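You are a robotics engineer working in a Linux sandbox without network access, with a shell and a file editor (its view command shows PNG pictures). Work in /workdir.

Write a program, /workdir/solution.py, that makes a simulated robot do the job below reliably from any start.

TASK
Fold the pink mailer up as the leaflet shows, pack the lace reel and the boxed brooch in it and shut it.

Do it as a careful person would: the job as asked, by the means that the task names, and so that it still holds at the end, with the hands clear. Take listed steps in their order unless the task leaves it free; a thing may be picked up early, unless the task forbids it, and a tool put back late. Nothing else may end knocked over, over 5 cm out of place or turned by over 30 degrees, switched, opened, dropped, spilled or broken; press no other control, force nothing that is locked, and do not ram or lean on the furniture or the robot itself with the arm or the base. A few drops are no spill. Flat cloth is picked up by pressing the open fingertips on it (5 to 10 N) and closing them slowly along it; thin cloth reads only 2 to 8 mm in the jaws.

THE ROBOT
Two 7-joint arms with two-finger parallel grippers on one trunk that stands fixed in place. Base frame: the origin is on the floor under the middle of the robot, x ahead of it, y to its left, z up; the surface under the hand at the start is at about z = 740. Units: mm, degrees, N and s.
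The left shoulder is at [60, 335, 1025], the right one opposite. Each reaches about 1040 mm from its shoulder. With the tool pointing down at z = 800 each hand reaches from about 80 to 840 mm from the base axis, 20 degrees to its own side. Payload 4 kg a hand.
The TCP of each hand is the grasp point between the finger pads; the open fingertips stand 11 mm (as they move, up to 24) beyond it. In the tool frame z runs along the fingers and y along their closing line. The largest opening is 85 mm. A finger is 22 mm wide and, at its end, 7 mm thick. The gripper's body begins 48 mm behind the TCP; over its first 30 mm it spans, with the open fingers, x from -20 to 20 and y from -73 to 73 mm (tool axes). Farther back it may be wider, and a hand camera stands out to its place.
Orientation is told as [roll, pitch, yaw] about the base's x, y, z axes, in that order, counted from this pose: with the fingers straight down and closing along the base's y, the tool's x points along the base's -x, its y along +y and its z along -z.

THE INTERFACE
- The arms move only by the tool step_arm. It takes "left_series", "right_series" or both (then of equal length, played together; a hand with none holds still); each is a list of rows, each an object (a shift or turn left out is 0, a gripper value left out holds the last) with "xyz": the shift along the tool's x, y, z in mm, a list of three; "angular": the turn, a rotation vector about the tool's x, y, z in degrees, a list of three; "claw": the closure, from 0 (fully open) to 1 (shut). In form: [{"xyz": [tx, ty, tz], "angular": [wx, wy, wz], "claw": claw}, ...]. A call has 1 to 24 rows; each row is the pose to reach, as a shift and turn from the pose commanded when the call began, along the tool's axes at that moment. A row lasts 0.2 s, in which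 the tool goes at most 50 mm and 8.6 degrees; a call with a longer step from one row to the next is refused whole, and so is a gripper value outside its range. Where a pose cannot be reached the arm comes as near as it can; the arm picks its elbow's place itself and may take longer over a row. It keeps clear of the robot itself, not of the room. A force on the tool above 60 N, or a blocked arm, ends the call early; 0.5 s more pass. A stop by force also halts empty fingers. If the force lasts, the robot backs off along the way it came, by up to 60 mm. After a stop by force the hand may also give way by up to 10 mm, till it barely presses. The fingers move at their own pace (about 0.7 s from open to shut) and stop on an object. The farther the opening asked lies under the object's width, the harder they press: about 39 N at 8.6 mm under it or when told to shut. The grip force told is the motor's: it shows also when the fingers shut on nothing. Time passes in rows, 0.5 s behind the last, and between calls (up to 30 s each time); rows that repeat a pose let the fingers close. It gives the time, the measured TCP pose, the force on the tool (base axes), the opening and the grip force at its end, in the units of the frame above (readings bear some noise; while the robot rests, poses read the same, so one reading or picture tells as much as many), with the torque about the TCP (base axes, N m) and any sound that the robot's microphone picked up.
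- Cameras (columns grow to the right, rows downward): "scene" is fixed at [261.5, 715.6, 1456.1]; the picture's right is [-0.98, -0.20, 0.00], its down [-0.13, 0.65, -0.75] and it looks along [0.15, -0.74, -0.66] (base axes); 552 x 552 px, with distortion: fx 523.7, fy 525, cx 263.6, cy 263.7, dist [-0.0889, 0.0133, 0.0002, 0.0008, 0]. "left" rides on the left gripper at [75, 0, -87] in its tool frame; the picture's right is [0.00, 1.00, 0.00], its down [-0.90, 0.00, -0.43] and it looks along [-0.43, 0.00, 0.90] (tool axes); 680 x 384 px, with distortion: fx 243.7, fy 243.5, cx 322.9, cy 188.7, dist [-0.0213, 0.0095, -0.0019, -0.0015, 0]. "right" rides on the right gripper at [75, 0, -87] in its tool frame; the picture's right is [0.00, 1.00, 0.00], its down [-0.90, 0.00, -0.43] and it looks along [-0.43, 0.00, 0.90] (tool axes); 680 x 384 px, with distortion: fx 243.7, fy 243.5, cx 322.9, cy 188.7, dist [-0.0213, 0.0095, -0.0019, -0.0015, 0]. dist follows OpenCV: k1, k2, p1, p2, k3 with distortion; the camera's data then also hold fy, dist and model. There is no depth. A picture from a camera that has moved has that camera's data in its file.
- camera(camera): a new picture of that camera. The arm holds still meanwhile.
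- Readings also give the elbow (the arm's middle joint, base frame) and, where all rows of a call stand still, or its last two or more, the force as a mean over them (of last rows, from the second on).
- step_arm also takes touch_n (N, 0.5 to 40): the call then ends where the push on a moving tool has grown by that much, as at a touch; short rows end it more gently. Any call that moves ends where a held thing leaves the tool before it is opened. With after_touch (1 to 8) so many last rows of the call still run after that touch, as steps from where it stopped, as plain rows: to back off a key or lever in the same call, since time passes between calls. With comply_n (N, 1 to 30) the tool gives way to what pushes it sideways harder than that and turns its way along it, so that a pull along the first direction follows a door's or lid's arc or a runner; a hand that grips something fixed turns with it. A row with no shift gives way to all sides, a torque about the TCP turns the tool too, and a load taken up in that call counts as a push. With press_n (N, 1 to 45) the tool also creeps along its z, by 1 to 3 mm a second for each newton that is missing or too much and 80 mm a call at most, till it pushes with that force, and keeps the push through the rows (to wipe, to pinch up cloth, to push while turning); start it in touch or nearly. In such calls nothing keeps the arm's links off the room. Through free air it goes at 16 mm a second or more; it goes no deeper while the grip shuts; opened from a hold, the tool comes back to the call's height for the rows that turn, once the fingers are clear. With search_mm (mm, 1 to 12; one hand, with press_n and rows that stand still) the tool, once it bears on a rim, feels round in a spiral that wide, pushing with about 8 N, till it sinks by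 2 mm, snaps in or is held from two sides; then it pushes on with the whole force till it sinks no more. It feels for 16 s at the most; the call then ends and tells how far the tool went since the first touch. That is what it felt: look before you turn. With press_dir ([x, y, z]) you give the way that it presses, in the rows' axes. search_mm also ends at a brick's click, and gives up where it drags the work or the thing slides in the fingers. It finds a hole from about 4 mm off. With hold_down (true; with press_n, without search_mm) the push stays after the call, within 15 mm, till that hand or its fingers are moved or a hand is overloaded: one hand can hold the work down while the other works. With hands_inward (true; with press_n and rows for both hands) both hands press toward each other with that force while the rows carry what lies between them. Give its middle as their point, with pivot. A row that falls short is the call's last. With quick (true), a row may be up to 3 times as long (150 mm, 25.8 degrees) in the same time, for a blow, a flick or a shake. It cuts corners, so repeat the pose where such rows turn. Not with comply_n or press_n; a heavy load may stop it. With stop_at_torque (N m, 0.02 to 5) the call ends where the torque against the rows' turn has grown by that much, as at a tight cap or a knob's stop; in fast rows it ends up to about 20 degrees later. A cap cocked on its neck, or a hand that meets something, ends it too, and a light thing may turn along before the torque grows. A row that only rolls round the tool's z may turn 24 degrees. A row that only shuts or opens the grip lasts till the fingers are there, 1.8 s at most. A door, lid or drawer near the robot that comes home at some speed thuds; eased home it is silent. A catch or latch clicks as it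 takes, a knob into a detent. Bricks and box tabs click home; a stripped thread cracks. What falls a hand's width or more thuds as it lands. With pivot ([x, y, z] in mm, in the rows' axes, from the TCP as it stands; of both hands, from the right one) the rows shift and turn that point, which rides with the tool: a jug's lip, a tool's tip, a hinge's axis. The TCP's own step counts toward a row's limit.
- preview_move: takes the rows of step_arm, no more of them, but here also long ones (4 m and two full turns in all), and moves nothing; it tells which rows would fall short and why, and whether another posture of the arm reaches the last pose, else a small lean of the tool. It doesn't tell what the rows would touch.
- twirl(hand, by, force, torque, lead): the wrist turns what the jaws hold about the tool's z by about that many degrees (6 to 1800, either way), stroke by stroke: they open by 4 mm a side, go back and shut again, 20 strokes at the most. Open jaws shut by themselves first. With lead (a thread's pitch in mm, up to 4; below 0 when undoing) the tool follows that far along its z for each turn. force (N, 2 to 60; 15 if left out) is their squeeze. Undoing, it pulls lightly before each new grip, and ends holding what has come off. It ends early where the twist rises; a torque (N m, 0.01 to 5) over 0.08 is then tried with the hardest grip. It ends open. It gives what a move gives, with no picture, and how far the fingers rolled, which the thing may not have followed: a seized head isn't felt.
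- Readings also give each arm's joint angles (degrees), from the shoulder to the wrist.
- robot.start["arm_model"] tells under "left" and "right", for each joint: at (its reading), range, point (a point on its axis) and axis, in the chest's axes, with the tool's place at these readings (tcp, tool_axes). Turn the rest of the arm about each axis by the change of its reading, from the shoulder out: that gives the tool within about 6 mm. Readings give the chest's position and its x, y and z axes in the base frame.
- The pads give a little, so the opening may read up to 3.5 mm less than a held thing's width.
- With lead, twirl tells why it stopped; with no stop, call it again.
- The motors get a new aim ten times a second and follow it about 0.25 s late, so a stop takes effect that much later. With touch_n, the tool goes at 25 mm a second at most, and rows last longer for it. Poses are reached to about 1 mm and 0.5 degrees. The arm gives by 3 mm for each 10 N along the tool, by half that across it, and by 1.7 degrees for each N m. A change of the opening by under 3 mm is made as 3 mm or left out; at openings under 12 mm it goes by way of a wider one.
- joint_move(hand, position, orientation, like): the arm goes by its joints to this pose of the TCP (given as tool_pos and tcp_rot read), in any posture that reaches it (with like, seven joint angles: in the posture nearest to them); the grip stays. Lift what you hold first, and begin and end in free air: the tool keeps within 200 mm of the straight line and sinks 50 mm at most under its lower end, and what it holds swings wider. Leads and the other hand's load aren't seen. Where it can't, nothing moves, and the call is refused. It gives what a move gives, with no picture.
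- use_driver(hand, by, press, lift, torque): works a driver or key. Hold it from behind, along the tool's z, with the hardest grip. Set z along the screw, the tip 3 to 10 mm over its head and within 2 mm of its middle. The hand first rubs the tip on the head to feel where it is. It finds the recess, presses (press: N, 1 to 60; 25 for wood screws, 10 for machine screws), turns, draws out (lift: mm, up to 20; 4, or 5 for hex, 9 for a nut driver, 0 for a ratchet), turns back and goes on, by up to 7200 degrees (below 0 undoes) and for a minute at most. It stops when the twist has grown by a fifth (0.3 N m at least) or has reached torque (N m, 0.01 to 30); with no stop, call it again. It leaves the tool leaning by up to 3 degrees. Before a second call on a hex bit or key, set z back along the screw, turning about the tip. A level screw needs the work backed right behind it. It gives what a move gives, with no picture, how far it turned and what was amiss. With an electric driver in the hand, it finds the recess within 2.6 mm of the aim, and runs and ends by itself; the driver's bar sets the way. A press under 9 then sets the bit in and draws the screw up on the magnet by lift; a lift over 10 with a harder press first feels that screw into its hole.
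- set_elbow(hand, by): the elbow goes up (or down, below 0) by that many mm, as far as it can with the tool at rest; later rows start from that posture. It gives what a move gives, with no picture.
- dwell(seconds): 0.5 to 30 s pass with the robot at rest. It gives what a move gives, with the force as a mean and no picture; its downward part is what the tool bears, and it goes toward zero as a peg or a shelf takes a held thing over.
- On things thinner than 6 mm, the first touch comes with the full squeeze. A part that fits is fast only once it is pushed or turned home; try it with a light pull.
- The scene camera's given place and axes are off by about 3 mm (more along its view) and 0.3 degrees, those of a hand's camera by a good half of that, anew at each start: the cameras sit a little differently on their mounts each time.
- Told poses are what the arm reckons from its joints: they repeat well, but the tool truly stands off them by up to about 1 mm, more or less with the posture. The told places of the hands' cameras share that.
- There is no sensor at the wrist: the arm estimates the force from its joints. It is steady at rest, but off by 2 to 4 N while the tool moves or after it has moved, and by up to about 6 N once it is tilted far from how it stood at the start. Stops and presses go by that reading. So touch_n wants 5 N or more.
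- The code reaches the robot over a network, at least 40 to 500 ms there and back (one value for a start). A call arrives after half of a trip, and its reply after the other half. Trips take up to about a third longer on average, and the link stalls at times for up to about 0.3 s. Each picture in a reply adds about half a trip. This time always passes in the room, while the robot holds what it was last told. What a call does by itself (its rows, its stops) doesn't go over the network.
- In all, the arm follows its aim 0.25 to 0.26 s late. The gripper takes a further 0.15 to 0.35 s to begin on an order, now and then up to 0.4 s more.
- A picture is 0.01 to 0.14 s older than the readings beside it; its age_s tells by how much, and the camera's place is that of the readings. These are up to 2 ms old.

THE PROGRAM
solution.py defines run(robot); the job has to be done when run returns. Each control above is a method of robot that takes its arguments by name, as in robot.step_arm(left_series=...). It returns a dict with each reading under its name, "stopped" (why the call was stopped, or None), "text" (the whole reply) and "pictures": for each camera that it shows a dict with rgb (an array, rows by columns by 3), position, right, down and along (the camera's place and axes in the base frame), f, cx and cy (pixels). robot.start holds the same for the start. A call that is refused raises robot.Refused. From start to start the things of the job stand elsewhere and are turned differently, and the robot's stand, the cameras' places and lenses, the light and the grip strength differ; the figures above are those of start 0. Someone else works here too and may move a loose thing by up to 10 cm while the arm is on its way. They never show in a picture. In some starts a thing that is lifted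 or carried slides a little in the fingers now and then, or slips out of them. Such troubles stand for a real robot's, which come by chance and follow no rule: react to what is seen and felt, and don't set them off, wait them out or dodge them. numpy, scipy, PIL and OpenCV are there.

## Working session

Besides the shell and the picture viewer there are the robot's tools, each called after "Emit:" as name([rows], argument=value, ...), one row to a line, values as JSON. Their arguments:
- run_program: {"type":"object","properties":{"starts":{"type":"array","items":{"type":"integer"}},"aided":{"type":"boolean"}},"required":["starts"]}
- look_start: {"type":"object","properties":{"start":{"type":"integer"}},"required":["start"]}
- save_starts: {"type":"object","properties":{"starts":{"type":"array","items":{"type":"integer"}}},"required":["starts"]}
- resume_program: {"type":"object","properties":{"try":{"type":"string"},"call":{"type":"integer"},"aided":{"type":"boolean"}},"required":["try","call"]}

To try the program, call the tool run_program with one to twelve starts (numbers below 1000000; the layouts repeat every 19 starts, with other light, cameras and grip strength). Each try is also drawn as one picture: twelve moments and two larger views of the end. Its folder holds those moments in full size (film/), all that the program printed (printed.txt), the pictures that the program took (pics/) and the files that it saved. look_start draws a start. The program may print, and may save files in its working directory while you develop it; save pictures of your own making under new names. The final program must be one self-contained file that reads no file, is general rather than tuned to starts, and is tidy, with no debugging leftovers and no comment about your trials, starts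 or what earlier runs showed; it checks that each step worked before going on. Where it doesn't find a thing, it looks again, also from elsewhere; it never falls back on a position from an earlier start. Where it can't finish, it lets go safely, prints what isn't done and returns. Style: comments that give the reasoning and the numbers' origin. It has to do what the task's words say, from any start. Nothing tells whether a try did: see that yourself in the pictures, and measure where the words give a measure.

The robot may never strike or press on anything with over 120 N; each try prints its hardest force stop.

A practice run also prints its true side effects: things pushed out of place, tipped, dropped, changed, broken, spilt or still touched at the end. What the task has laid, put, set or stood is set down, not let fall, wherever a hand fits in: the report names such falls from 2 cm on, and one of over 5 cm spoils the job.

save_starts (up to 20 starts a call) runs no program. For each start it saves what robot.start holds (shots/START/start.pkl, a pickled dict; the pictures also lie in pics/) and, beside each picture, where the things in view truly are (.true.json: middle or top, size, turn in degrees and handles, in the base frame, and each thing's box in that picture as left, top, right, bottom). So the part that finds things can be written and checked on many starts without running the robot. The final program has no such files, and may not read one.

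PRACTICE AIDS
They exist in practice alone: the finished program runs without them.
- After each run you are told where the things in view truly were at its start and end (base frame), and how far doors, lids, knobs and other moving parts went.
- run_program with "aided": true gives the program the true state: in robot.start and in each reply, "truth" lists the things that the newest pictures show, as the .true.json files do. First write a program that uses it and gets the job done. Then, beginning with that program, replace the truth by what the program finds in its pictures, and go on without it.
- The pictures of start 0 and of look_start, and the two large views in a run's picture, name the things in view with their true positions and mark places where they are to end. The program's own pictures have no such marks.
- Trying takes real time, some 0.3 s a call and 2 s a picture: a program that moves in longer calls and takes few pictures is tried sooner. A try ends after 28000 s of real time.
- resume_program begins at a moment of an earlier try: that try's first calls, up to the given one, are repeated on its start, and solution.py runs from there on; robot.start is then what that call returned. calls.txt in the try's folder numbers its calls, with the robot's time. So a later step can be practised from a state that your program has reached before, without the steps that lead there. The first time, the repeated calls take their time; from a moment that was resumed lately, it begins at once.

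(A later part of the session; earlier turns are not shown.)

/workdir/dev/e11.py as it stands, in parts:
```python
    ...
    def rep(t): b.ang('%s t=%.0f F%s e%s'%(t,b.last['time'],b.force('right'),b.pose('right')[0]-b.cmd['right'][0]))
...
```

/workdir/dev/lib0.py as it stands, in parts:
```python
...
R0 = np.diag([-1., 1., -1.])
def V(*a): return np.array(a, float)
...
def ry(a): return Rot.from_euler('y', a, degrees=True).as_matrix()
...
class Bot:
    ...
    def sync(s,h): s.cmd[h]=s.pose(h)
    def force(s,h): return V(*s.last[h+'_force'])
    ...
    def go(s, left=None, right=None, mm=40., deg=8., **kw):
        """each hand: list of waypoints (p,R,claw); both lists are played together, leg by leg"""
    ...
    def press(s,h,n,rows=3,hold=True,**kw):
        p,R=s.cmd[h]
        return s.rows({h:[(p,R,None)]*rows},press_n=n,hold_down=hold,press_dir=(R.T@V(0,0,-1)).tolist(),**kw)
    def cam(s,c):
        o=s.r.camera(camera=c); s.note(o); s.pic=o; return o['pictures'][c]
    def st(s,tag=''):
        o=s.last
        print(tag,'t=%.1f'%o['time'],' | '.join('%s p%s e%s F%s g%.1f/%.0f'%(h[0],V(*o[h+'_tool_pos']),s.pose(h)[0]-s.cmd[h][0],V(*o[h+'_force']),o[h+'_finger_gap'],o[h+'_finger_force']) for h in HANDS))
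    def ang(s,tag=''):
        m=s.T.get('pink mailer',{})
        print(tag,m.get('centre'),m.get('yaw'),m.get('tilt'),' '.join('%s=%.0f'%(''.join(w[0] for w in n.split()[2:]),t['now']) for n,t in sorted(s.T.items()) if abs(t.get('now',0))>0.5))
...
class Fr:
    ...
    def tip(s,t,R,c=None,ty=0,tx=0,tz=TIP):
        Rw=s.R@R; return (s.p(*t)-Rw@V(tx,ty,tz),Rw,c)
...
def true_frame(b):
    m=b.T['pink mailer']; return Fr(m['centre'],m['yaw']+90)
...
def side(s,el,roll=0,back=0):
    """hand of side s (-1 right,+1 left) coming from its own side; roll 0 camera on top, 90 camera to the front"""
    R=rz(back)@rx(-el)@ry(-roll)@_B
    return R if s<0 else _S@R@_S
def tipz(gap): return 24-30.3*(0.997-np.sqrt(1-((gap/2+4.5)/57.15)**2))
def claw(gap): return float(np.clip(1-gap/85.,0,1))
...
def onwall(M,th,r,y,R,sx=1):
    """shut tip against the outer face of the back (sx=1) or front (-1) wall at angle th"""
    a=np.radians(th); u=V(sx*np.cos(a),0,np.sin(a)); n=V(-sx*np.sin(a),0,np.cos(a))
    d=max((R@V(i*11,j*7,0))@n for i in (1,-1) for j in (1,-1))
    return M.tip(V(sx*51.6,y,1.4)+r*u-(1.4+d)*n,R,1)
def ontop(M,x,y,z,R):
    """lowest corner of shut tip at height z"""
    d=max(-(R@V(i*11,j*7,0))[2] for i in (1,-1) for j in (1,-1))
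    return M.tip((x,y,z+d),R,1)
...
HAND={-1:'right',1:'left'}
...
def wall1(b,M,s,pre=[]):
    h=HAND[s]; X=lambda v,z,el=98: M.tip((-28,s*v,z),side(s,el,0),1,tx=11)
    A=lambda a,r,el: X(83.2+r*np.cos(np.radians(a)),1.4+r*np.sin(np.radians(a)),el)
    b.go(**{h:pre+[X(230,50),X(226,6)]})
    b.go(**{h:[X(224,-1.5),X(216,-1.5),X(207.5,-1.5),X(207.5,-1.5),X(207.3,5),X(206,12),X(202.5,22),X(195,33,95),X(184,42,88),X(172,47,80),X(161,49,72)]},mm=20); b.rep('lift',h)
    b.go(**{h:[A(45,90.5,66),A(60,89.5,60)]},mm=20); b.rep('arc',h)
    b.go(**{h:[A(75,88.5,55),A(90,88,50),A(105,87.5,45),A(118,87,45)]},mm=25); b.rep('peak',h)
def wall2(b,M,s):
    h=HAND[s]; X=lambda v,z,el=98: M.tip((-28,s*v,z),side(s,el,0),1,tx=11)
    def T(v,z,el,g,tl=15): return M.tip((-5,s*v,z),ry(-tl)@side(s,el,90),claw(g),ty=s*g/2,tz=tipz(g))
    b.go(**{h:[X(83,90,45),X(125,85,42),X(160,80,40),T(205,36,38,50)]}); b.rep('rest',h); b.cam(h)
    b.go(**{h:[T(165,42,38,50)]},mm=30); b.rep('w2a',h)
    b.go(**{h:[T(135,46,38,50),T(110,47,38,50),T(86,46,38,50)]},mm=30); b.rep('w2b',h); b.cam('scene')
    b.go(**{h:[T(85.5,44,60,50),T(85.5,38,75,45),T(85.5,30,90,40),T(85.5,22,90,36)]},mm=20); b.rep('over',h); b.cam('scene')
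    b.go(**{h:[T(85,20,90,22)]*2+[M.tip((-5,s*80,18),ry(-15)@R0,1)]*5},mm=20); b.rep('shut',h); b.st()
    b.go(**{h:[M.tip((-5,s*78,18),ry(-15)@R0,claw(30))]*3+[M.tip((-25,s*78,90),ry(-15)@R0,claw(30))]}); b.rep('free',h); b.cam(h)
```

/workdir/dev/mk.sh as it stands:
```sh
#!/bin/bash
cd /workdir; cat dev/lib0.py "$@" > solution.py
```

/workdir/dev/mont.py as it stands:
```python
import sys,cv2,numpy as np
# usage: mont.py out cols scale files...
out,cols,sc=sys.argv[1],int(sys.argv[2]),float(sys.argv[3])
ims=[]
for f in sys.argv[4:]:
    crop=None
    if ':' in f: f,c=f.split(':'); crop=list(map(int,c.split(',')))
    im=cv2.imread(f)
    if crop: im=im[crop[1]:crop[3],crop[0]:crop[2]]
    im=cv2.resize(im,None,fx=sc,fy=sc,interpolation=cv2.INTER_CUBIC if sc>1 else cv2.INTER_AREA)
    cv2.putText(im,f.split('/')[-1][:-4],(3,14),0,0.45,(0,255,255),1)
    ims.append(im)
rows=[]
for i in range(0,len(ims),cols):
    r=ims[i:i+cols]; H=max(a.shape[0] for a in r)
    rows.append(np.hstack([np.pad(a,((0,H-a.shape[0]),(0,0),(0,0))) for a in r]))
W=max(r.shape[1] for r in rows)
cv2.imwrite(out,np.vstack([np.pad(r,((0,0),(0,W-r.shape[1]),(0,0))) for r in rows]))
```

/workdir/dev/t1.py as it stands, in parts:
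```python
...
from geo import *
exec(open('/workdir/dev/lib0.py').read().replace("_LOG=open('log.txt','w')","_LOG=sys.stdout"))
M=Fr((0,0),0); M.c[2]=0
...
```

Emit:
resume_program(try="runs/026_start0", call=83, aided=true)

```text
start 0: the program ran to its end; ended at 187 s after 11 calls; force stops 0; side effects: mailer front is still touched; mailer left inner is still touched; picture: runs/027_start0/film.png
truly, at the start (base frame, mm): pink mailer middle [376.0, -24.0, 741.0], turned -91.0 degrees; lace reel middle [366.0, 316.0, 749.0], turned -76.0 degrees; pink mailer inside top [380.0, -24.0, 743.0], turned -91.0 degrees; boxed brooch middle [427.0, -339.0, 749.0], turned 124.0 degrees; pink mailer right back ear middle [455.0, -128.0, 741.0], turned to 0.0 degrees (shut 90.0, open 0.0); pink mailer right inner wall middle [373.0, -208.0, 741.0], turned to -0.0 degrees (shut 90.0, open 0.0); pink mailer right lid wing middle [538.0, -122.0, 741.0], turned to 0.0 degrees (shut 90.0, open 0.0); pink mailer right wall top middle [373.0, -174.0, 741.0], turned to -0.0 degrees (shut 90.0, open 0.0); pink mailer left inner wall middle [379.0, 160.0, 741.0], turned to -0.0 degrees (shut 90.0, open 0.0); pink mailer left wall top middle [378.0, 126.0, 741.0], turned to -0.0 degrees (shut 90.0, open 0.0); pink mailer left back ear middle [459.0, 77.0, 741.0], turned to 0.0 degrees (shut 90.0, open 0.0); pink mailer left outer wall middle [378.0, 91.0, 741.0], turned to -0.0 degrees (shut 90.0, open 0.0); pink mailer right outer wall middle [374.0, -139.0, 741.0], turned to -0.0 degrees (shut 90.0, open 0.0); pink mailer left lid wing middle [542.0, 68.0, 741.0], turned to 0.0 degrees (shut 90.0, open 0.0); pink mailer left front ear middle [296.0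, 80.0, 741.0], turned to -0.0 degrees (shut 90.0, open 0.0); pink mailer back wall middle [459.0, -26.0, 741.0], turned to -0.0 degrees (shut 90.0, open 0.0)
truly, at the end (base frame, mm): pink mailer middle [463.0, -10.0, 742.0], turned -90.0 degrees; lace reel middle [366.0, 316.0, 749.0], turned -76.0 degrees; pink mailer inside top [467.0, -10.0, 743.0], turned -90.0 degrees; pink mailer left inner wall middle [462.0, 69.0, 809.0], turned to 80.1 degrees (shut 90.0, open 0.0); pink mailer right front ear middle [434.0, -91.0, 772.0], turned to 88.0 degrees (shut 90.0, open 0.0); pink mailer left wall top middle [462.0, 100.0, 802.0], turned to 29.1 degrees (shut 90.0, open 0.0); pink mailer front wall middle [410.0, -10.0, 773.0], turned to 88.5 degrees (shut 90.0, open 0.0); pink mailer left front ear middle [432.0, 70.0, 772.0], turned to 89.0 degrees (shut 90.0, open 0.0); pink mailer left outer wall middle [462.0, 87.0, 770.0], turned to 65.1 degrees (shut 90.0, open 0.0); pink mailer left back ear middle [500.0, 74.0, 776.0], turned to 81.4 degrees (shut 90.0, open 0.0); pink mailer left lid wing middle [533.0, 86.0, 852.0], turned to -5.3 degrees (shut 90.0, open 0.0); pink mailer right back ear middle [501.0, -93.0, 776.0], turned to 81.1 degrees (shut 90.0, open 0.0); pink mailer right outer wall middle [464.0, -125.0, 742.0], turned to 0.4 degrees (shut 90.0, open 0.0); pink mailer lid middle [531.0, -9.0, 852.0], turned to 14.8 degrees (shut 90.0, open 0.0); pink mailer right wall top middle [464.0, -160.0, 742.0], turned to 0.1 degrees (shut 90.0, open 0.0); pink mailer back wall middle [523.0, -10.0, 772.0], turned to 74.6 degrees (shut 90.0, open 0.0)
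truly, parts that move: pink mailer right back ear turns from 90 (shut) to 0 (open) degrees: 0 at the start, -1.8 to 156.9 on the way, 81.1 at the end; pink mailer right inner wall turns from 90 (shut) to 0 (open) degrees: -0 at the start, -0 to -0 on the way, -0 at the end; pink mailer right lid wing turns from 90 (shut) to 0 (open) degrees: 0 at the start, 0 to 0.1 on the way, 0 at the end; pink mailer right wall top turns from 90 (shut) to 0 (open) degrees: -0 at the start, -0 to 0.1 on the way, 0.1 at the end; pink mailer left inner wall turns from 90 (shut) to 0 (open) degrees: -0 at the start, -0 to 128.5 on the way, 80.1 at the end; pink mailer left wall top turns from 90 (shut) to 0 (open) degrees: -0 at the start, -0.9 to 55.5 on the way, 29.1 at the end; pink mailer left back ear turns from 90 (shut) to 0 (open) degrees: 0 at the start, -5.3 to 155.8 on the way, 81.4 at the end; pink mailer left outer wall turns from 90 (shut) to 0 (open) degrees: -0 at the start, -0 to 90.5 on the way, 65.1 at the end
```

```bash
cd /workdir; dev/L; d=$(ls -d runs/* | tail -1); python3 dev/mont.py v/a.png 3 1 $(ls $d/pics/*left.png) $(ls $d/pics/*scene.png | tail -1):100,100,420,420
```

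```text
/workdir/runs/027_start0
 [457.0, -10.0, 741.0] -90.0 0 bw=73 fw=90 lbe=90 lfe=90 liw=123 llw=-5 low=90 lwt=56 l=15 rbe=81 rfe=88
tilt t=174 F[-10.8  -4.9  -1.2] e[-6.5 -5.6 -3.8] [470.0, -13.0, 742.0] -94.0 0 bw=74 fw=88 lbe=90 lfe=90 liw=122 llw=-5 low=90 lwt=46 l=15 rbe=81 rfe=88
 t=174.5 l p[461.7  63.9 785.9] e[-6.5 -5.6 -3.8] F[-10.8  -4.9  -1.2] g17.9/8 | r p[414.  -63.  796.9] e[ 7.8  0.6 -0.2] F[ 5.7  6.6 18.4] g3.9/35
z22 t=176 F[-8.7 -2.  10.6] e[-4.3 -5.5  1.5] [470.0, -13.0, 741.0] -94.0 0 bw=74 fw=88 lbe=90 lfe=90 liw=123 llw=-5 low=90 lwt=47 l=15 rbe=81 rfe=88
z16 t=177 F[-4.7 -0.2 15.2] e[-2.3 -5.1  3.9] [470.0, -13.0, 741.0] -94.0 0 bw=74 fw=88 lbe=90 lfe=90 liw=123 llw=-5 low=90 lwt=47 l=15 rbe=81 rfe=88
z12 t=178 F[-6.5  0.6 18.3] e[-2.4 -6.7  5.5] [469.0, -13.0, 741.0] -93.0 0 bw=74 fw=88 lbe=90 lfe=90 liw=122 llw=-5 low=90 lwt=45 l=15 rbe=81 rfe=88
z8 t=179 F[-8.5  2.  26.3] e[-2.5 -6.7  9.5] [469.0, -13.0, 741.0] -93.0 0 bw=74 fw=88 lbe=90 lfe=90 liw=122 llw=-5 low=90 lwt=45 l=15 rbe=81 rfe=88
shut t=182 F[-7.5 -1.2 28.5] e[-2.6 -4.8  8.5] [469.0, -13.0, 741.0] -93.0 0 bw=75 fw=88 lbe=90 lfe=90 liw=124 llw=-5 low=90 lwt=48 l=15 rbe=81 rfe=88
 t=182.3 l p[465.6  64.7 776.2] e[-2.6 -4.8  8.5] F[-7.5 -1.2 28.5] g16.1/32 | r p[413.8 -63.9 796.5] e[ 7.6 -0.3 -0.6] F[ 5.8  3.2 22.7] g3.6/34
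free t=186 F[0.  1.1 0.8] e[-0.6 -1.3 -2.1] [463.0, -10.0, 742.0] -90.0 0 bw=75 fw=88 lbe=81 lfe=89 liw=80 llw=-5 low=66 lwt=29 l=15 rbe=81 rfe=88
```

View /workdir/v/a.png

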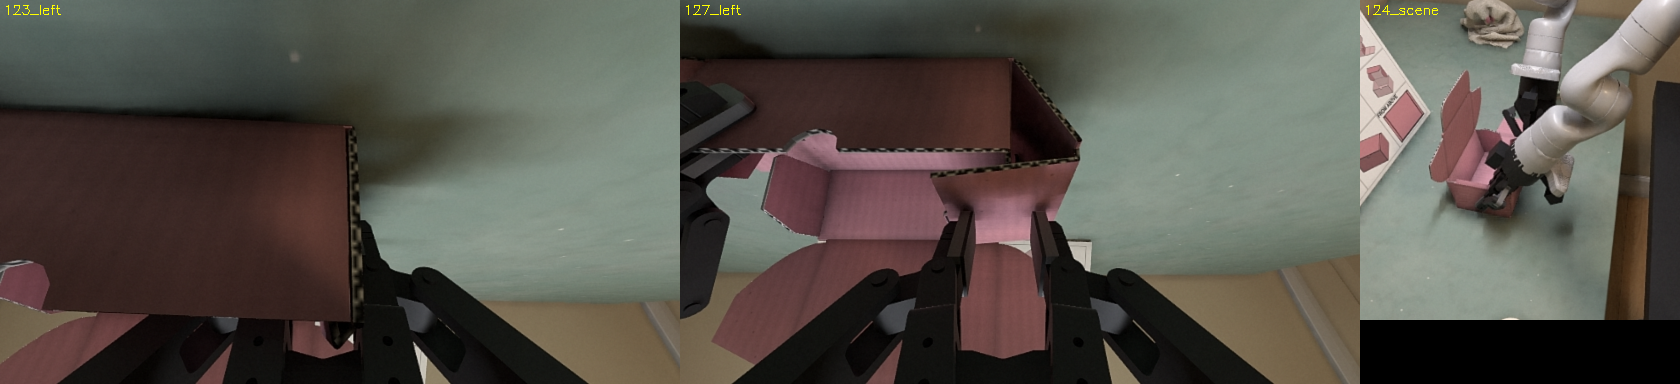

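```bash
cd /workdir
cat > dev/e19.py <<'E'
def run(robot):
    b=Bot(robot); b.cam('scene'); M=true_frame(b); b.ang(); s=1; h='left'
    p,R=b.cmd[h]
    b.go(left=[(None,None,claw(15))]*3+[(p+V(0,0,8),None,None)]*2+[(None,None,1)]*4); b.rep('re',h); b.st()
    for z in (0,-4,-7,-10):
        b.go(left=(p+V(0,0,z),None,None),mm=3); b.rep('z%d'%z,h); b.st()
        if b.force(h)[2]>48: break
    b.go(left=[(p+V(0,0,2),None,None)]+[(None,None,claw(30))]*3+[(p+V(-15,0,70),None,None)]); b.rep('free',h); b.cam(h)
E
dev/mk.sh dev/e19.py
```

```text
(no output)
```

Emit:
resume_program(try="runs/026_start0", call=83, aided=true)

```text
start 0: the program ran to its end; ended at 184 s after 8 calls; force stops 0; side effects: mailer front is still touched; picture: runs/028_start0/film.png
truly, at the start (base frame, mm): pink mailer middle [376.0, -24.0, 741.0], turned -91.0 degrees; lace reel middle [366.0, 316.0, 749.0], turned -76.0 degrees; pink mailer inside top [380.0, -24.0, 743.0], turned -91.0 degrees; boxed brooch middle [427.0, -339.0, 749.0], turned 124.0 degrees; pink mailer right back ear middle [455.0, -128.0, 741.0], turned to 0.0 degrees (shut 90.0, open 0.0); pink mailer right inner wall middle [373.0, -208.0, 741.0], turned to -0.0 degrees (shut 90.0, open 0.0); pink mailer right lid wing middle [538.0, -122.0, 741.0], turned to 0.0 degrees (shut 90.0, open 0.0); pink mailer right wall top middle [373.0, -174.0, 741.0], turned to -0.0 degrees (shut 90.0, open 0.0); pink mailer left inner wall middle [379.0, 160.0, 741.0], turned to -0.0 degrees (shut 90.0, open 0.0); pink mailer left wall top middle [378.0, 126.0, 741.0], turned to -0.0 degrees (shut 90.0, open 0.0); pink mailer left back ear middle [459.0, 77.0, 741.0], turned to 0.0 degrees (shut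 90.0, open 0.0); pink mailer left outer wall middle [378.0, 91.0, 741.0], turned to -0.0 degrees (shut 90.0, open 0.0); pink mailer right outer wall middle [374.0, -139.0, 741.0], turned to -0.0 degrees (shut 90.0, open 0.0); pink mailer left lid wing middle [542.0, 68.0, 741.0], turned to 0.0 degrees (shut 90.0, open 0.0); pink mailer left front ear middle [296.0, 80.0, 741.0], turned to -0.0 degrees (shut 90.0, open 0.0); pink mailer back wall middle [459.0, -26.0, 741.0], turned to -0.0 degrees (shut 90.0, open 0.0)
truly, at the end (base frame, mm): pink mailer middle [457.0, -10.0, 742.0], turned -90.0 degrees; lace reel middle [366.0, 316.0, 749.0], turned -76.0 degrees; pink mailer inside top [461.0, -10.0, 743.0], turned -90.0 degrees; pink mailer right front ear middle [428.0, -91.0, 772.0], turned to 88.0 degrees (shut 90.0, open 0.0); pink mailer left inner wall middle [457.0, 85.0, 811.0], turned to 72.0 degrees (shut 90.0, open 0.0); pink mailer front wall middle [405.0, -10.0, 773.0], turned to 89.6 degrees (shut 90.0, open 0.0); pink mailer left wall top middle [456.0, 113.0, 795.0], turned to 30.6 degrees (shut 90.0, open 0.0); pink mailer left front ear middle [428.0, 70.0, 772.0], turned to 89.0 degrees (shut 90.0, open 0.0); pink mailer left outer wall middle [457.0, 93.0, 766.0], turned to 51.8 degrees (shut 90.0, open 0.0); pink mailer right back ear middle [495.0, -93.0, 776.0], turned to 81.1 degrees (shut 90.0, open 0.0); pink mailer right outer wall middle [458.0, -125.0, 742.0], turned to 0.8 degrees (shut 90.0, open 0.0); pink mailer left lid wing middle [527.0, 85.0, 852.0], turned to -5.3 degrees (shut 90.0, open 0.0); pink mailer left back ear middle [494.0, 73.0, 776.0], turned to 81.4 degrees (shut 90.0, open 0.0); pink mailer right wall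 top middle [458.0, -160.0, 742.0], turned to 0.1 degrees (shut 90.0, open 0.0); pink mailer lid middle [525.0, -10.0, 852.0], turned to 15.0 degrees (shut 90.0, open 0.0); pink mailer back wall middle [517.0, -10.0, 772.0], turned to 74.8 degrees (shut 90.0, open 0.0)
truly, parts that move: pink mailer right back ear turns from 90 (shut) to 0 (open) degrees: 0 at the start, 0 to 81.1 on the way, 81.1 at the end; pink mailer right inner wall turns from 90 (shut) to 0 (open) degrees: -0 at the start, -0 to -0 on the way, -0 at the end; pink mailer right lid wing turns from 90 (shut) to 0 (open) degrees: 0 at the start, 0 to 0 on the way, 0 at the end; pink mailer right wall top turns from 90 (shut) to 0 (open) degrees: -0 at the start, -0 to 0.1 on the way, 0.1 at the end; pink mailer left inner wall turns from 90 (shut) to 0 (open) degrees: -0 at the start, -0 to 124 on the way, 72 at the end; pink mailer left wall top turns from 90 (shut) to 0 (open) degrees: -0 at the start, -0 to 56.6 on the way, 30.6 at the end; pink mailer left back ear turns from 90 (shut) to 0 (open) degrees: 0 at the start, 0 to 90.1 on the way, 81.4 at the end; pink mailer left outer wall turns from 90 (shut) to 0 (open) degrees: -0 at the start, -0 to 90.5 on the way, 51.8 at the end
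```

```bash
cd /workdir; dev/L
```

```text
/workdir/runs/028_start0
 [457.0, -10.0, 741.0] -90.0 0 bw=73 fw=90 lbe=90 lfe=90 liw=123 llw=-5 low=90 lwt=56 l=15 rbe=81 rfe=88
re t=176 F[ 0.5  2.9 -5.6] e[ 0.2  0.1 -3.5] [457.0, -10.0, 744.0] -90.0 2 bw=74 fw=91 lbe=90 lfe=90 liw=124 llw=-5 low=90 lwt=55 l=15 rbe=81 rfe=88 row=1
 t=176.0 l p[445.1  69.8 788. ] e[ 0.2  0.1 -3.5] F[ 0.5  2.9 -5.6] g9.1/38 | r p[406.2 -63.6 797.1] e[0. 0. 0.] F[-2.5  1.7 20.3] g2.9/33
z0 t=177 F[-0.5  6.5  8. ] e[0.4 0.3 3.2] [457.0, -10.0, 743.0] -90.0 2 bw=74 fw=91 lbe=90 lfe=90 liw=123 llw=-5 low=90 lwt=56 l=15 rbe=81 rfe=88 row=1
 t=177.4 l p[445.3  70.  786.7] e[0.4 0.3 3.2] F[-0.5  6.5  8. ] g9.1/38 | r p[406.5 -63.5 796.9] e[ 0.3  0.1 -0.2] F[-0.9  2.9 19.4] g2.9/34
z-4 t=179 F[-1.8  7.7 14.5] e[0.7 0.2 6.8] [458.0, -10.0, 742.0] -90.0 1 bw=74 fw=91 lbe=90 lfe=90 liw=123 llw=-5 low=90 lwt=56 l=15 rbe=81 rfe=88 row=1
 t=178.7 l p[445.6  69.9 786.3] e[0.7 0.2 6.8] F[-1.8  7.7 14.5] g9.1/38 | r p[406.9 -63.6 796.9] e[ 0.7  0.  -0.2] F[ 0.6  2.8 19.9] g3.1/34
z-7 t=180 F[-3.1  9.1 19.8] e[1.  0.  9.3] [458.0, -10.0, 742.0] -90.0 1 bw=74 fw=91 lbe=90 lfe=90 liw=123 llw=-5 low=90 lwt=56 l=15 rbe=81 rfe=88 row=1
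 t=179.7 l p[445.9  69.7 785.8] e[1.  0.  9.3] F[-3.1  9.1 19.8] g9.1/38 | r p[407.4 -63.8 796.8] e[ 1.2 -0.2 -0.3] F[ 2.4  2.1 18.2] g3.1/34
z-10 t=181 F[-2.6  9.4 25.3] e[ 1.4 -0.2 11.6] [458.0, -11.0, 742.0] -90.0 0 bw=74 fw=91 lbe=90 lfe=90 liw=123 llw=-5 low=90 lwt=57 l=15 rbe=81 rfe=88 row=1
 t=180.8 l p[446.3  69.5 785.1] e[ 1.4 -0.2 11.6] F[-2.6  9.4 25.3] g9.1/38 | r p[407.7 -64.  796.7] e[ 1.5 -0.4 -0.4] F[ 2.8  1.6 18.6] g3.1/34
free t=184 F[-0.8  1.3 -0.6] e[-0.1 -0.3 -1.6] [457.0, -10.0, 742.0] -90.0 0 bw=75 fw=90 lbe=82 lfe=89 liw=72 llw=-5 low=52 lwt=31 l=15 rbe=81 rfe=88 row=1
```

```bash
cd /workdir; sed -n 70,76p runs/026_start0/calls.txt; python3 - <<'E'
s=open('/workdir/dev/lib0.py').read()
i=s.index('def wall2(')
s=s[:i]+'''def wall1b(b,M,s):
    h=HAND[s]; X=lambda v,z,el=98: M.tip((-28,s*v,z),side(s,el,0),1,tx=11)
    Y=lambda v,z,el: M.tip((-5,s*v,z),ry(-15)@side(s,el,90),1,ty=-s*7)
    A=lambda a,r,el: Y(83.2+r*np.cos(np.radians(a)),1.4+r*np.sin(np.radians(a)),el)
    b.go(**{h:[X(83,90,45),X(125,85,42),X(160,75,40),Y(165,48,38)]}); b.rep('rest',h)
    b.go(**{h:[A(38,77,38),A(50,77,40),A(65,77,48),A(80,77,56),A(95,77,65)]},mm=20); b.rep('up',h)
    b.go(**{h:[Y(72,73,72),Y(68,66,80)]},mm=20); b.rep('p1',h)
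    b.go(**{h:[Y(65,60,88)]},mm=20); b.rep('p2',h)
    b.go(**{h:[Y(65,55,95)]},mm=20); b.rep('p3',h); b.cam(h)
    b.go(**{h:[Y(70,72,85),Y(85,82,70),Y(125,75,50),Y(165,62,40)]}); b.rep('rest',h)
def wall2(b,M,s):
    h=HAND[s]
    def T(v,z,el,g,tl=15): return M.tip((-5,s*v,z),ry(-tl)@side(s,el,90),claw(g),ty=s*g/2,tz=tipz(g))
    b.go(**{h:[T(195,38,38,50)]*3+[T(165,42,38,50),T(135,46,38,50),T(110,47,38,50),T(86,46,38,50)]},mm=30); b.rep('w2b',h)
    b.go(**{h:[T(85.5,44,60,50),T(85.5,38,75,45),T(85.5,32,90,40),T(85.5,27,90,34)]},mm=20); b.rep('over',h); b.cam(h)
    b.go(**{h:[T(85,25,90,22)]*2+[M.tip((-5,s*80,23),ry(-15)@R0,1)]*5},mm=20); b.rep('shut',h); b.st()
    b.go(**{h:[M.tip((-5,s*78,23),ry(-15)@R0,claw(30))]*3+[M.tip((-25,s*78,90),ry(-15)@R0,claw(30))]}); b.rep('free',h); b.cam(h)
'''
open('/workdir/dev/lib0.py','w').write(s)
E
cat > dev/e20.py <<'E'
def run(robot):
    b=Bot(robot); b.cam('scene'); M=true_frame(b); b.ang()
    wall1b(b,M,1); wall2(b,M,1)
E
dev/mk.sh dev/e20.py
```

```text
70 147.0 s step_arm
71 150.1 s step_arm
72 153.2 s step_arm
73 154.7 s step_arm
74 156.3 s step_arm
75 156.7 s camera
76 161.3 s step_arm
```

Emit:
resume_program(try="runs/026_start0", call=74, aided=true)

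```text
start 0: the program ran to its end; ended at 182 s after 14 calls; force stops 0; side effects: mailer front is still touched; picture: runs/029_start0/film.png
truly, at the start (base frame, mm): pink mailer middle [376.0, -24.0, 741.0], turned -91.0 degrees; lace reel middle [366.0, 316.0, 749.0], turned -76.0 degrees; pink mailer inside top [380.0, -24.0, 743.0], turned -91.0 degrees; boxed brooch middle [427.0, -339.0, 749.0], turned 124.0 degrees; pink mailer right back ear middle [455.0, -128.0, 741.0], turned to 0.0 degrees (shut 90.0, open 0.0); pink mailer right inner wall middle [373.0, -208.0, 741.0], turned to -0.0 degrees (shut 90.0, open 0.0); pink mailer right lid wing middle [538.0, -122.0, 741.0], turned to 0.0 degrees (shut 90.0, open 0.0); pink mailer right wall top middle [373.0, -174.0, 741.0], turned to -0.0 degrees (shut 90.0, open 0.0); pink mailer left inner wall middle [379.0, 160.0, 741.0], turned to -0.0 degrees (shut 90.0, open 0.0); pink mailer left wall top middle [378.0, 126.0, 741.0], turned to -0.0 degrees (shut 90.0, open 0.0); pink mailer left back ear middle [459.0, 77.0, 741.0], turned to 0.0 degrees (shut 90.0, open 0.0); pink mailer left outer wall middle [378.0, 91.0, 741.0], turned to -0.0 degrees (shut 90.0, open 0.0); pink mailer right outer wall middle [374.0, -139.0, 741.0], turned to -0.0 degrees (shut 90.0, open 0.0); pink mailer left lid wing middle [542.0, 68.0, 741.0], turned to 0.0 degrees (shut 90.0, open 0.0); pink mailer left front ear middle [296.0, 80.0, 741.0], turned to -0.0 degrees (shut 90.0, open 0.0); pink mailer back wall middle [459.0, -26.0, 741.0], turned to -0.0 degrees (shut 90.0, open 0.0)
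truly, at the end (base frame, mm): pink mailer middle [458.0, -11.0, 742.0], turned -90.0 degrees; lace reel middle [366.0, 316.0, 749.0], turned -76.0 degrees; pink mailer inside top [462.0, -11.0, 743.0], turned -90.0 degrees; pink mailer right front ear middle [429.0, -92.0, 772.0], turned to 88.0 degrees (shut 90.0, open 0.0); pink mailer left inner wall middle [457.0, 85.0, 812.0], turned to 65.4 degrees (shut 90.0, open 0.0); pink mailer front wall middle [406.0, -11.0, 773.0], turned to 89.5 degrees (shut 90.0, open 0.0); pink mailer left front ear middle [428.0, 69.0, 772.0], turned to 89.0 degrees (shut 90.0, open 0.0); pink mailer left wall top middle [457.0, 112.0, 794.0], turned to 35.1 degrees (shut 90.0, open 0.0); pink mailer left outer wall middle [457.0, 92.0, 766.0], turned to 51.3 degrees (shut 90.0, open 0.0); pink mailer right back ear middle [497.0, -94.0, 777.0], turned to 81.1 degrees (shut 90.0, open 0.0); pink mailer right outer wall middle [458.0, -126.0, 742.0], turned to 0.3 degrees (shut 90.0, open 0.0); pink mailer left back ear middle [496.0, 72.0, 777.0], turned to 81.4 degrees (shut 90.0, open 0.0); pink mailer left lid wing middle [530.0, 84.0, 852.0], turned to -5.3 degrees (shut 90.0, open 0.0); pink mailer right wall top middle [459.0, -161.0, 742.0], turned to 0.1 degrees (shut 90.0, open 0.0); pink mailer back wall middle [518.0, -11.0, 772.0], turned to 73.3 degrees (shut 90.0, open 0.0); pink mailer lid middle [529.0, -11.0, 852.0], turned to 15.1 degrees (shut 90.0, open 0.0)
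truly, parts that move: pink mailer right back ear turns from 90 (shut) to 0 (open) degrees: 0 at the start, -1.8 to 156.9 on the way, 81.1 at the end; pink mailer right inner wall turns from 90 (shut) to 0 (open) degrees: -0 at the start, -0 to -0 on the way, -0 at the end; pink mailer right lid wing turns from 90 (shut) to 0 (open) degrees: 0 at the start, 0 to 0.1 on the way, 0 at the end; pink mailer right wall top turns from 90 (shut) to 0 (open) degrees: -0 at the start, -0 to 0.1 on the way, 0.1 at the end; pink mailer left inner wall turns from 90 (shut) to 0 (open) degrees: -0 at the start, -0 to 122.8 on the way, 65.4 at the end; pink mailer left wall top turns from 90 (shut) to 0 (open) degrees: -0 at the start, -0.9 to 67.4 on the way, 35.1 at the end; pink mailer left back ear turns from 90 (shut) to 0 (open) degrees: 0 at the start, -5.3 to 155.8 on the way, 81.4 at the end; pink mailer left outer wall turns from 90 (shut) to 0 (open) degrees: -0 at the start, -0 to 91.3 on the way, 51.3 at the end
```

```bash
cd /workdir; dev/L;  d=$(ls -d runs/* | tail -1); python3 dev/mont.py v/a.png 3 1.3 $(for f in $d/pics/*left.png; do echo $f:130,60,530,384; done)
```

```text
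/workdir/runs/029_start0
 [457.0, -13.0, 741.0] -90.0 0 bw=73 fw=90 lbe=90 lfe=90 liw=100 low=90 lwt=12 l=15 rbe=81 rfe=88
rest t=161 F[-0.2  2.5 -0.4] e[ 0.3  0.7 -0.5] [457.0, -12.0, 741.0] -90.0 0 bw=73 fw=90 lbe=81 lfe=89 liw=52 low=44 lwt=1 l=15 rbe=81 rfe=88
up t=164 F[-0.4  5.3  3.2] e[ 0.6  2.3 -0.1] [457.0, -12.0, 742.0] -90.0 0 bw=73 fw=90 lbe=90 lfe=91 liw=52 low=90 lwt=5 l=15 rbe=81 rfe=88
p1 t=165 F[-1.7  7.9 16.1] e[1.5 1.9 6.8] [457.0, -12.0, 741.0] -90.0 0 bw=73 fw=89 lbe=97 lfe=110 liw=53 low=91 lwt=59 l=15 rbe=81 rfe=88
p2 t=166 F[-2.6 10.9 24.5] e[ 1.8  4.5 11.3] [457.0, -12.0, 741.0] -90.0 0 bw=73 fw=90 lbe=98 lfe=115 liw=52 low=91 lwt=63 l=15 rbe=81 rfe=88
p3 t=167 F[-3.8 12.7 31.3] e[ 1.9  3.8 14.7] [457.0, -12.0, 741.0] -90.0 0 bw=73 fw=90 lbe=100 lfe=117 liw=52 low=91 lwt=67 l=15 rbe=81 rfe=88
rest t=171 F[0.5 3.7 0.3] e[ 0.2  0.9 -0.9] [458.0, -12.0, 742.0] -90.0 0 bw=73 fw=90 lbe=81 lfe=89 liw=51 llw=-5 low=51 lwt=35 l=15 rbe=81 rfe=88
w2b t=173 F[0.3 5.2 1. ] e[ 0.5  1.4 -0.3] [458.0, -12.0, 741.0] -90.0 0 bw=73 fw=90 lbe=89 lfe=89 liw=52 llw=-5 low=89 lwt=35 l=15 rbe=81 rfe=88
over t=176 F[0.4 1.1 2.2] e[ 0.3  0.5 -0.1] [458.0, -12.0, 741.0] -90.0 0 bw=73 fw=90 lbe=93 lfe=90 liw=95 llw=-5 low=90 lwt=55 l=15 rbe=81 rfe=88
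shut t=179 F[-1.1  2.3  1.7] e[0.5 1.6 0.4] [458.0, -12.0, 741.0] -90.0 0 bw=73 fw=90 lbe=90 lfe=90 liw=123 llw=-5 low=90 lwt=57 l=15 rbe=81 rfe=88
 t=179.1 l p[446.3  68.6 786.6] e[0.5 1.6 0.4] F[-1.1  2.3  1.7] g9.1/38 | r p[406.7 -65.2 796.6] e[ 0.7  1.4 -1.3] F[-1.4  1.2 17.9] g2.9/34
free t=181 F[-1.6  0.5  0.1] e[ 0.   0.7 -0.7] [458.0, -11.0, 742.0] -90.0 0 bw=73 fw=90 lbe=82 lfe=89 liw=65 llw=-5 low=51 lwt=35 l=15 rbe=81 rfe=88
```

View /workdir/v/a.png

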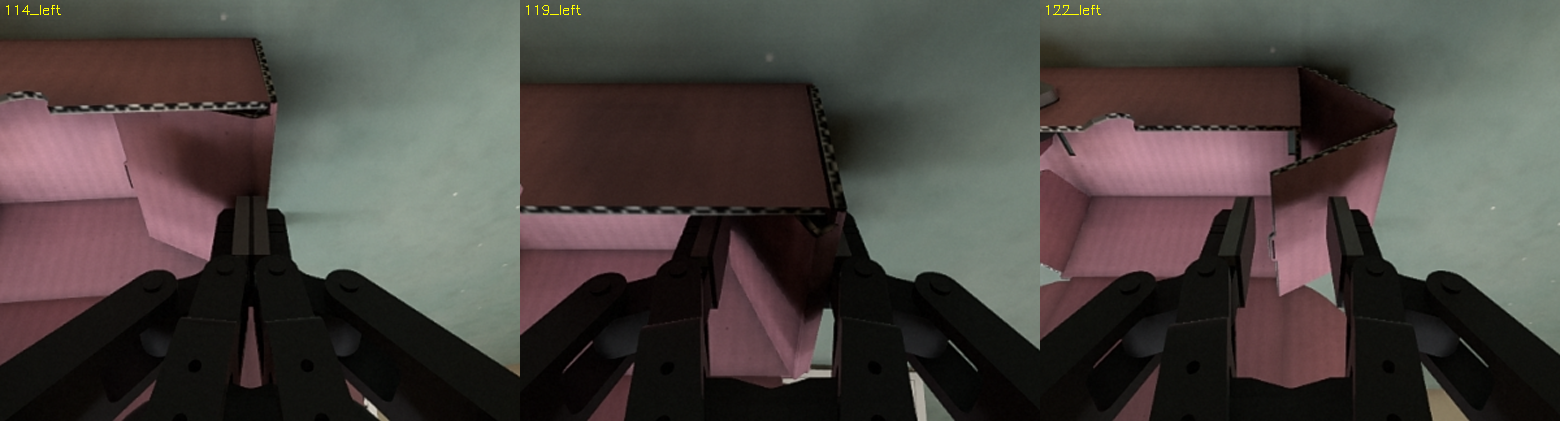

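```bash
cd /workdir
cat >> dev/lib0.py <<'E'
def nudge(b,M,s):
    h=HAND[s]; R=side(s,15,-30,28)
    W=lambda th,y=62: onwall(M,th,45,s*y,R)
    b.go(**{h:[M.tip((95,s*150,45),R,1),W(55,110),W(55),W(75),W(97),W(97)]}); b.rep('nudge',h)
    b.go(**{h:[W(62),W(60,150)]}); b.rep('nudged',h)
E
cat > dev/e21.py <<'E'
def run(robot):
    b=Bot(robot); b.cam('scene'); M=true_frame(b); b.ang()
    nudge(b,M,1); wall1(b,M,1,[M.tip((30,200,70),side(1,60,0),1)]); wall1b(b,M,1); wall2(b,M,1)
E
dev/mk.sh dev/e21.py
```

```text
(no output)
```

Emit:
resume_program(try="runs/026_start0", call=70, aided=true)

```text
start 0: the program ran to its end; ended at 188 s after 20 calls; force stops 0; side effects: mailer front is still touched; picture: runs/030_start0/film.png
truly, at the start (base frame, mm): pink mailer middle [376.0, -24.0, 741.0], turned -91.0 degrees; lace reel middle [366.0, 316.0, 749.0], turned -76.0 degrees; pink mailer inside top [380.0, -24.0, 743.0], turned -91.0 degrees; boxed brooch middle [427.0, -339.0, 749.0], turned 124.0 degrees; pink mailer right back ear middle [455.0, -128.0, 741.0], turned to 0.0 degrees (shut 90.0, open 0.0); pink mailer right inner wall middle [373.0, -208.0, 741.0], turned to -0.0 degrees (shut 90.0, open 0.0); pink mailer right lid wing middle [538.0, -122.0, 741.0], turned to 0.0 degrees (shut 90.0, open 0.0); pink mailer right wall top middle [373.0, -174.0, 741.0], turned to -0.0 degrees (shut 90.0, open 0.0); pink mailer left inner wall middle [379.0, 160.0, 741.0], turned to -0.0 degrees (shut 90.0, open 0.0); pink mailer left wall top middle [378.0, 126.0, 741.0], turned to -0.0 degrees (shut 90.0, open 0.0); pink mailer left back ear middle [459.0, 77.0, 741.0], turned to 0.0 degrees (shut 90.0, open 0.0); pink mailer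 left outer wall middle [378.0, 91.0, 741.0], turned to -0.0 degrees (shut 90.0, open 0.0); pink mailer right outer wall middle [374.0, -139.0, 741.0], turned to -0.0 degrees (shut 90.0, open 0.0); pink mailer left lid wing middle [542.0, 68.0, 741.0], turned to 0.0 degrees (shut 90.0, open 0.0); pink mailer left front ear middle [296.0, 80.0, 741.0], turned to -0.0 degrees (shut 90.0, open 0.0); pink mailer back wall middle [459.0, -26.0, 741.0], turned to -0.0 degrees (shut 90.0, open 0.0)
truly, at the end (base frame, mm): pink mailer middle [458.0, -11.0, 742.0], turned -90.0 degrees; lace reel middle [366.0, 316.0, 749.0], turned -76.0 degrees; pink mailer inside top [462.0, -11.0, 743.0], turned -90.0 degrees; pink mailer right front ear middle [429.0, -92.0, 772.0], turned to 88.0 degrees (shut 90.0, open 0.0); pink mailer left inner wall middle [457.0, 85.0, 812.0], turned to 62.5 degrees (shut 90.0, open 0.0); pink mailer front wall middle [406.0, -11.0, 773.0], turned to 89.5 degrees (shut 90.0, open 0.0); pink mailer left wall top middle [457.0, 112.0, 794.0], turned to 36.9 degrees (shut 90.0, open 0.0); pink mailer left front ear middle [428.0, 69.0, 772.0], turned to 89.0 degrees (shut 90.0, open 0.0); pink mailer right back ear middle [494.0, -94.0, 776.0], turned to 81.1 degrees (shut 90.0, open 0.0); pink mailer left outer wall middle [457.0, 92.0, 766.0], turned to 51.1 degrees (shut 90.0, open 0.0); pink mailer right outer wall middle [458.0, -126.0, 742.0], turned to 0.6 degrees (shut 90.0, open 0.0); pink mailer left lid wing middle [522.0, 84.0, 853.0], turned to -5.3 degrees (shut 90.0, open 0.0); pink mailer left back ear middle [493.0, 72.0, 776.0], turned to 81.4 degrees (shut 90.0, open 0.0); pink mailer right wall top middle [459.0, -161.0, 742.0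], turned to 0.1 degrees (shut 90.0, open 0.0); pink mailer lid middle [521.0, -11.0, 853.0], turned to 14.9 degrees (shut 90.0, open 0.0); pink mailer back wall middle [516.0, -11.0, 772.0], turned to 77.6 degrees (shut 90.0, open 0.0)
truly, parts that move: pink mailer right back ear turns from 90 (shut) to 0 (open) degrees: 0 at the start, -1.8 to 156.9 on the way, 81.1 at the end; pink mailer right inner wall turns from 90 (shut) to 0 (open) degrees: -0 at the start, -0 to -0 on the way, -0 at the end; pink mailer right lid wing turns from 90 (shut) to 0 (open) degrees: 0 at the start, 0 to 0.1 on the way, 0 at the end; pink mailer right wall top turns from 90 (shut) to 0 (open) degrees: -0 at the start, -0 to 0.1 on the way, 0.1 at the end; pink mailer left inner wall turns from 90 (shut) to 0 (open) degrees: -0 at the start, -0 to 118.1 on the way, 62.5 at the end; pink mailer left wall top turns from 90 (shut) to 0 (open) degrees: -0 at the start, -0.9 to 71 on the way, 36.9 at the end; pink mailer left back ear turns from 90 (shut) to 0 (open) degrees: 0 at the start, -5.3 to 155.8 on the way, 81.4 at the end; pink mailer left outer wall turns from 90 (shut) to 0 (open) degrees: -0 at the start, -0 to 91.2 on the way, 51.1 at the end
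```

```bash
cd /workdir; dev/L
```

```text
/workdir/runs/030_start0
 [456.0, -11.0, 742.0] -90.0 0 bw=73 fw=90 lbe=81 lfe=89 liw=1 llw=-5 lwt=-1 rbe=81 rfe=88
nudge t=152 F[ 1.2  3.5 -1.9] e[ 0.5  0.7 -0.4] [456.0, -11.0, 743.0] -90.0 2 bw=93 fw=92 lbe=81 lfe=89 liw=1 llw=-5 lwt=-1 l=15 rbe=81 rfe=88 row=1
nudged t=153 F[ 0.8  2.2 -1.1] e[ 0.2 -0.2 -0.7] [456.0, -11.0, 742.0] -90.0 0 bw=81 fw=90 lbe=81 lfe=89 liw=1 llw=-5 lwt=-1 l=15 rbe=81 rfe=88 row=1
lift t=160 F[-0.9  2.5 -0.7] e[0.2 0.  0.1] [457.0, -14.0, 742.0] -90.0 0 bw=80 fw=90 lbe=81 lfe=89 liw=57 llw=-5 low=8 lwt=9 l=15 rbe=81 rfe=88 row=1
arc t=161 F[-1.3  2.6  0.6] e[0.5 0.5 0. ] [457.0, -13.0, 742.0] -90.0 0 bw=80 fw=90 lbe=81 lfe=89 liw=61 llw=-5 low=34 lwt=11 l=15 rbe=81 rfe=88 row=1
peak t=163 F[0.3 3.  2.7] e[ 0.4 -0.7  0.9] [457.0, -13.0, 741.0] -90.0 0 bw=80 fw=90 lbe=90 lfe=90 liw=101 llw=-5 low=90 lwt=12 l=15 rbe=81 rfe=88 row=1
rest t=168 F[-0.7  3.9 -0.5] e[ 0.7 -0.1 -0.6] [457.0, -12.0, 742.0] -90.0 0 bw=79 fw=90 lbe=81 lfe=89 liw=51 llw=-5 low=43 lwt=1 l=15 rbe=81 rfe=88 row=1
up t=170 F[-0.9  5.   1.6] e[0.2 0.5 0.1] [458.0, -12.0, 741.0] -90.0 0 bw=79 fw=90 lbe=90 lfe=90 liw=51 llw=-5 low=90 lwt=3 l=15 rbe=81 rfe=88 row=1
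p1 t=172 F[-1.4  7.1 14.5] e[1.5 1.6 7.4] [458.0, -12.0, 741.0] -90.0 0 bw=79 fw=89 lbe=93 lfe=108 liw=58 llw=-5 low=91 lwt=50 l=15 rbe=81 rfe=88 row=1
p2 t=173 F[-3.3 11.4 24.7] e[ 1.9  3.4 11. ] [458.0, -12.0, 741.0] -90.0 0 bw=78 fw=90 lbe=95 lfe=113 liw=55 llw=-5 low=91 lwt=63 l=15 rbe=81 rfe=88 row=1
p3 t=174 F[-3.8  9.  29.7] e[ 2.   2.8 14.5] [458.0, -12.0, 741.0] -90.0 0 bw=78 fw=90 lbe=97 lfe=114 liw=52 llw=-5 low=91 lwt=70 l=15 rbe=81 rfe=88 row=1
rest t=177 F[0.9 3.5 0.3] e[ 0.7 -0.2  0.8] [458.0, -12.0, 742.0] -90.0 0 bw=78 fw=90 lbe=81 lfe=89 liw=50 llw=-5 low=50 lwt=37 l=15 rbe=81 rfe=88 row=1
w2b t=180 F[ 1.4  4.5 -0.9] e[0.8 0.4 0. ] [458.0, -12.0, 742.0] -90.0 0 bw=77 fw=90 lbe=88 lfe=89 liw=52 llw=-5 low=87 lwt=37 l=15 rbe=81 rfe=88 row=1
over t=182 F[-0.4  0.3  2.2] e[ 0.2 -0.5  0.6] [458.0, -12.0, 742.0] -90.0 0 bw=77 fw=90 lbe=89 lfe=89 liw=88 llw=-5 low=89 lwt=62 l=15 rbe=81 rfe=88 row=1
shut t=185 F[-1.8  0.1  1.8] e[ 0.6  0.  -0.5] [458.0, -11.0, 742.0] -90.0 0 bw=78 fw=90 lbe=90 lfe=90 liw=118 llw=-5 low=90 lwt=62 l=15 rbe=81 rfe=88 row=1
 t=185.3 l p[445.4  69.  785.7] e[ 0.6  0.  -0.5] F[-1.8  0.1  1.8] g9.1/38 | r p[406.8 -65.  796.2] e[ 1.2 -0.2 -2.1] F[ 0.4  0.2 19.4] g2.9/34
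free t=187 F[-0.5 -0.1 -0.1] e[0.3 1.2 0.4] [458.0, -11.0, 742.0] -90.0 0 bw=78 fw=90 lbe=82 lfe=89 liw=63 llw=-5 low=51 lwt=37 l=15 rbe=81 rfe=88 row=1
```

```bash
cd /workdir
cat > dev/e22.py <<'E'
def run(robot):
    b=Bot(robot); b.cam('scene'); M=true_frame(b); b.ang(); rep=b.rep
    R3=side(1,55,90,-8)
    b.go(left=(b.cmd['left'][0]+V(0,5,15),None)); b.sync('left')
    b.go(left=[ontop(M,30,50,15,R3),ontop(M,30,50,5,R3)]); b.press('left',25)
    def W(th,dz=0):
        p,R,c=onwall(M,th,54,-28,ry(-10)@side(-1,65,90),-1); return (p-V(0,0,dz),R,c)
    b.go(right=[M.tip((-100,-28,75),ry(-10)@side(-1,65,90),1),W(70),W(90),W(110),W(130),W(145,4)]); rep('145')
    for th,dz in ((152,9),(158,12),(164,15),(170,17)):
        b.go(right=W(th,dz),mm=5); rep(th)
        if b.force('right')[2]>46: break
    b.cam('scene'); b.dw(4); rep('held')
    b.go(right=[W(150),W(130),W(110),W(90),W(70),W(60)]); rep('free')
    b.go(left=(b.cmd['left'][0]+V(0,30,85),None),right=M.tip((-90,-120,120),side(-1,60,90),1)); b.sync('left')
    RH=side(1,50,0); H2=lambda z: M.tip((0,170,z),RH,claw(70),tx=-11,tz=tipz(70)); M=true_frame(b)
    b.go(left=[M.tip((0,175,80),side(1,55,60),1),H2(30),H2(5)],right=[M.tip((40,-190,100),side(-1,40,90),1),M.tip((130,-150,70),side(-1,20,80,15),1),onwall(M,60,52,-100,side(-1,20,80,15))])
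    b.press('left',30)
    def W(th,el,bk=0,dz=0):
        p,R,c=onwall(M,th,54,-55,side(-1,el,90,bk)); return (p-V(0,0,dz),R,c)
    b.go(right=[W(65,20,22),W(82,20,22),W(100,22,12),W(115,28,5),W(130,35),W(145,45,0,4)]); rep('b145')
    for th,dz in ((152,9),(158,12),(164,15),(170,17)):
        b.go(right=W(th,50,0,dz),mm=5); rep(th)
        if b.force('right')[2]>46: break
    b.cam('scene'); b.dw(4); rep('held')
    b.go(right=[W(150,45),W(130,35),W(115,28,5),W(100,22,12),W(82,20,22),W(65,20,22)]); rep('free'); b.cam('scene'); b.ang()
E
dev/mk.sh dev/e22.py
```

```text
(no output)
```

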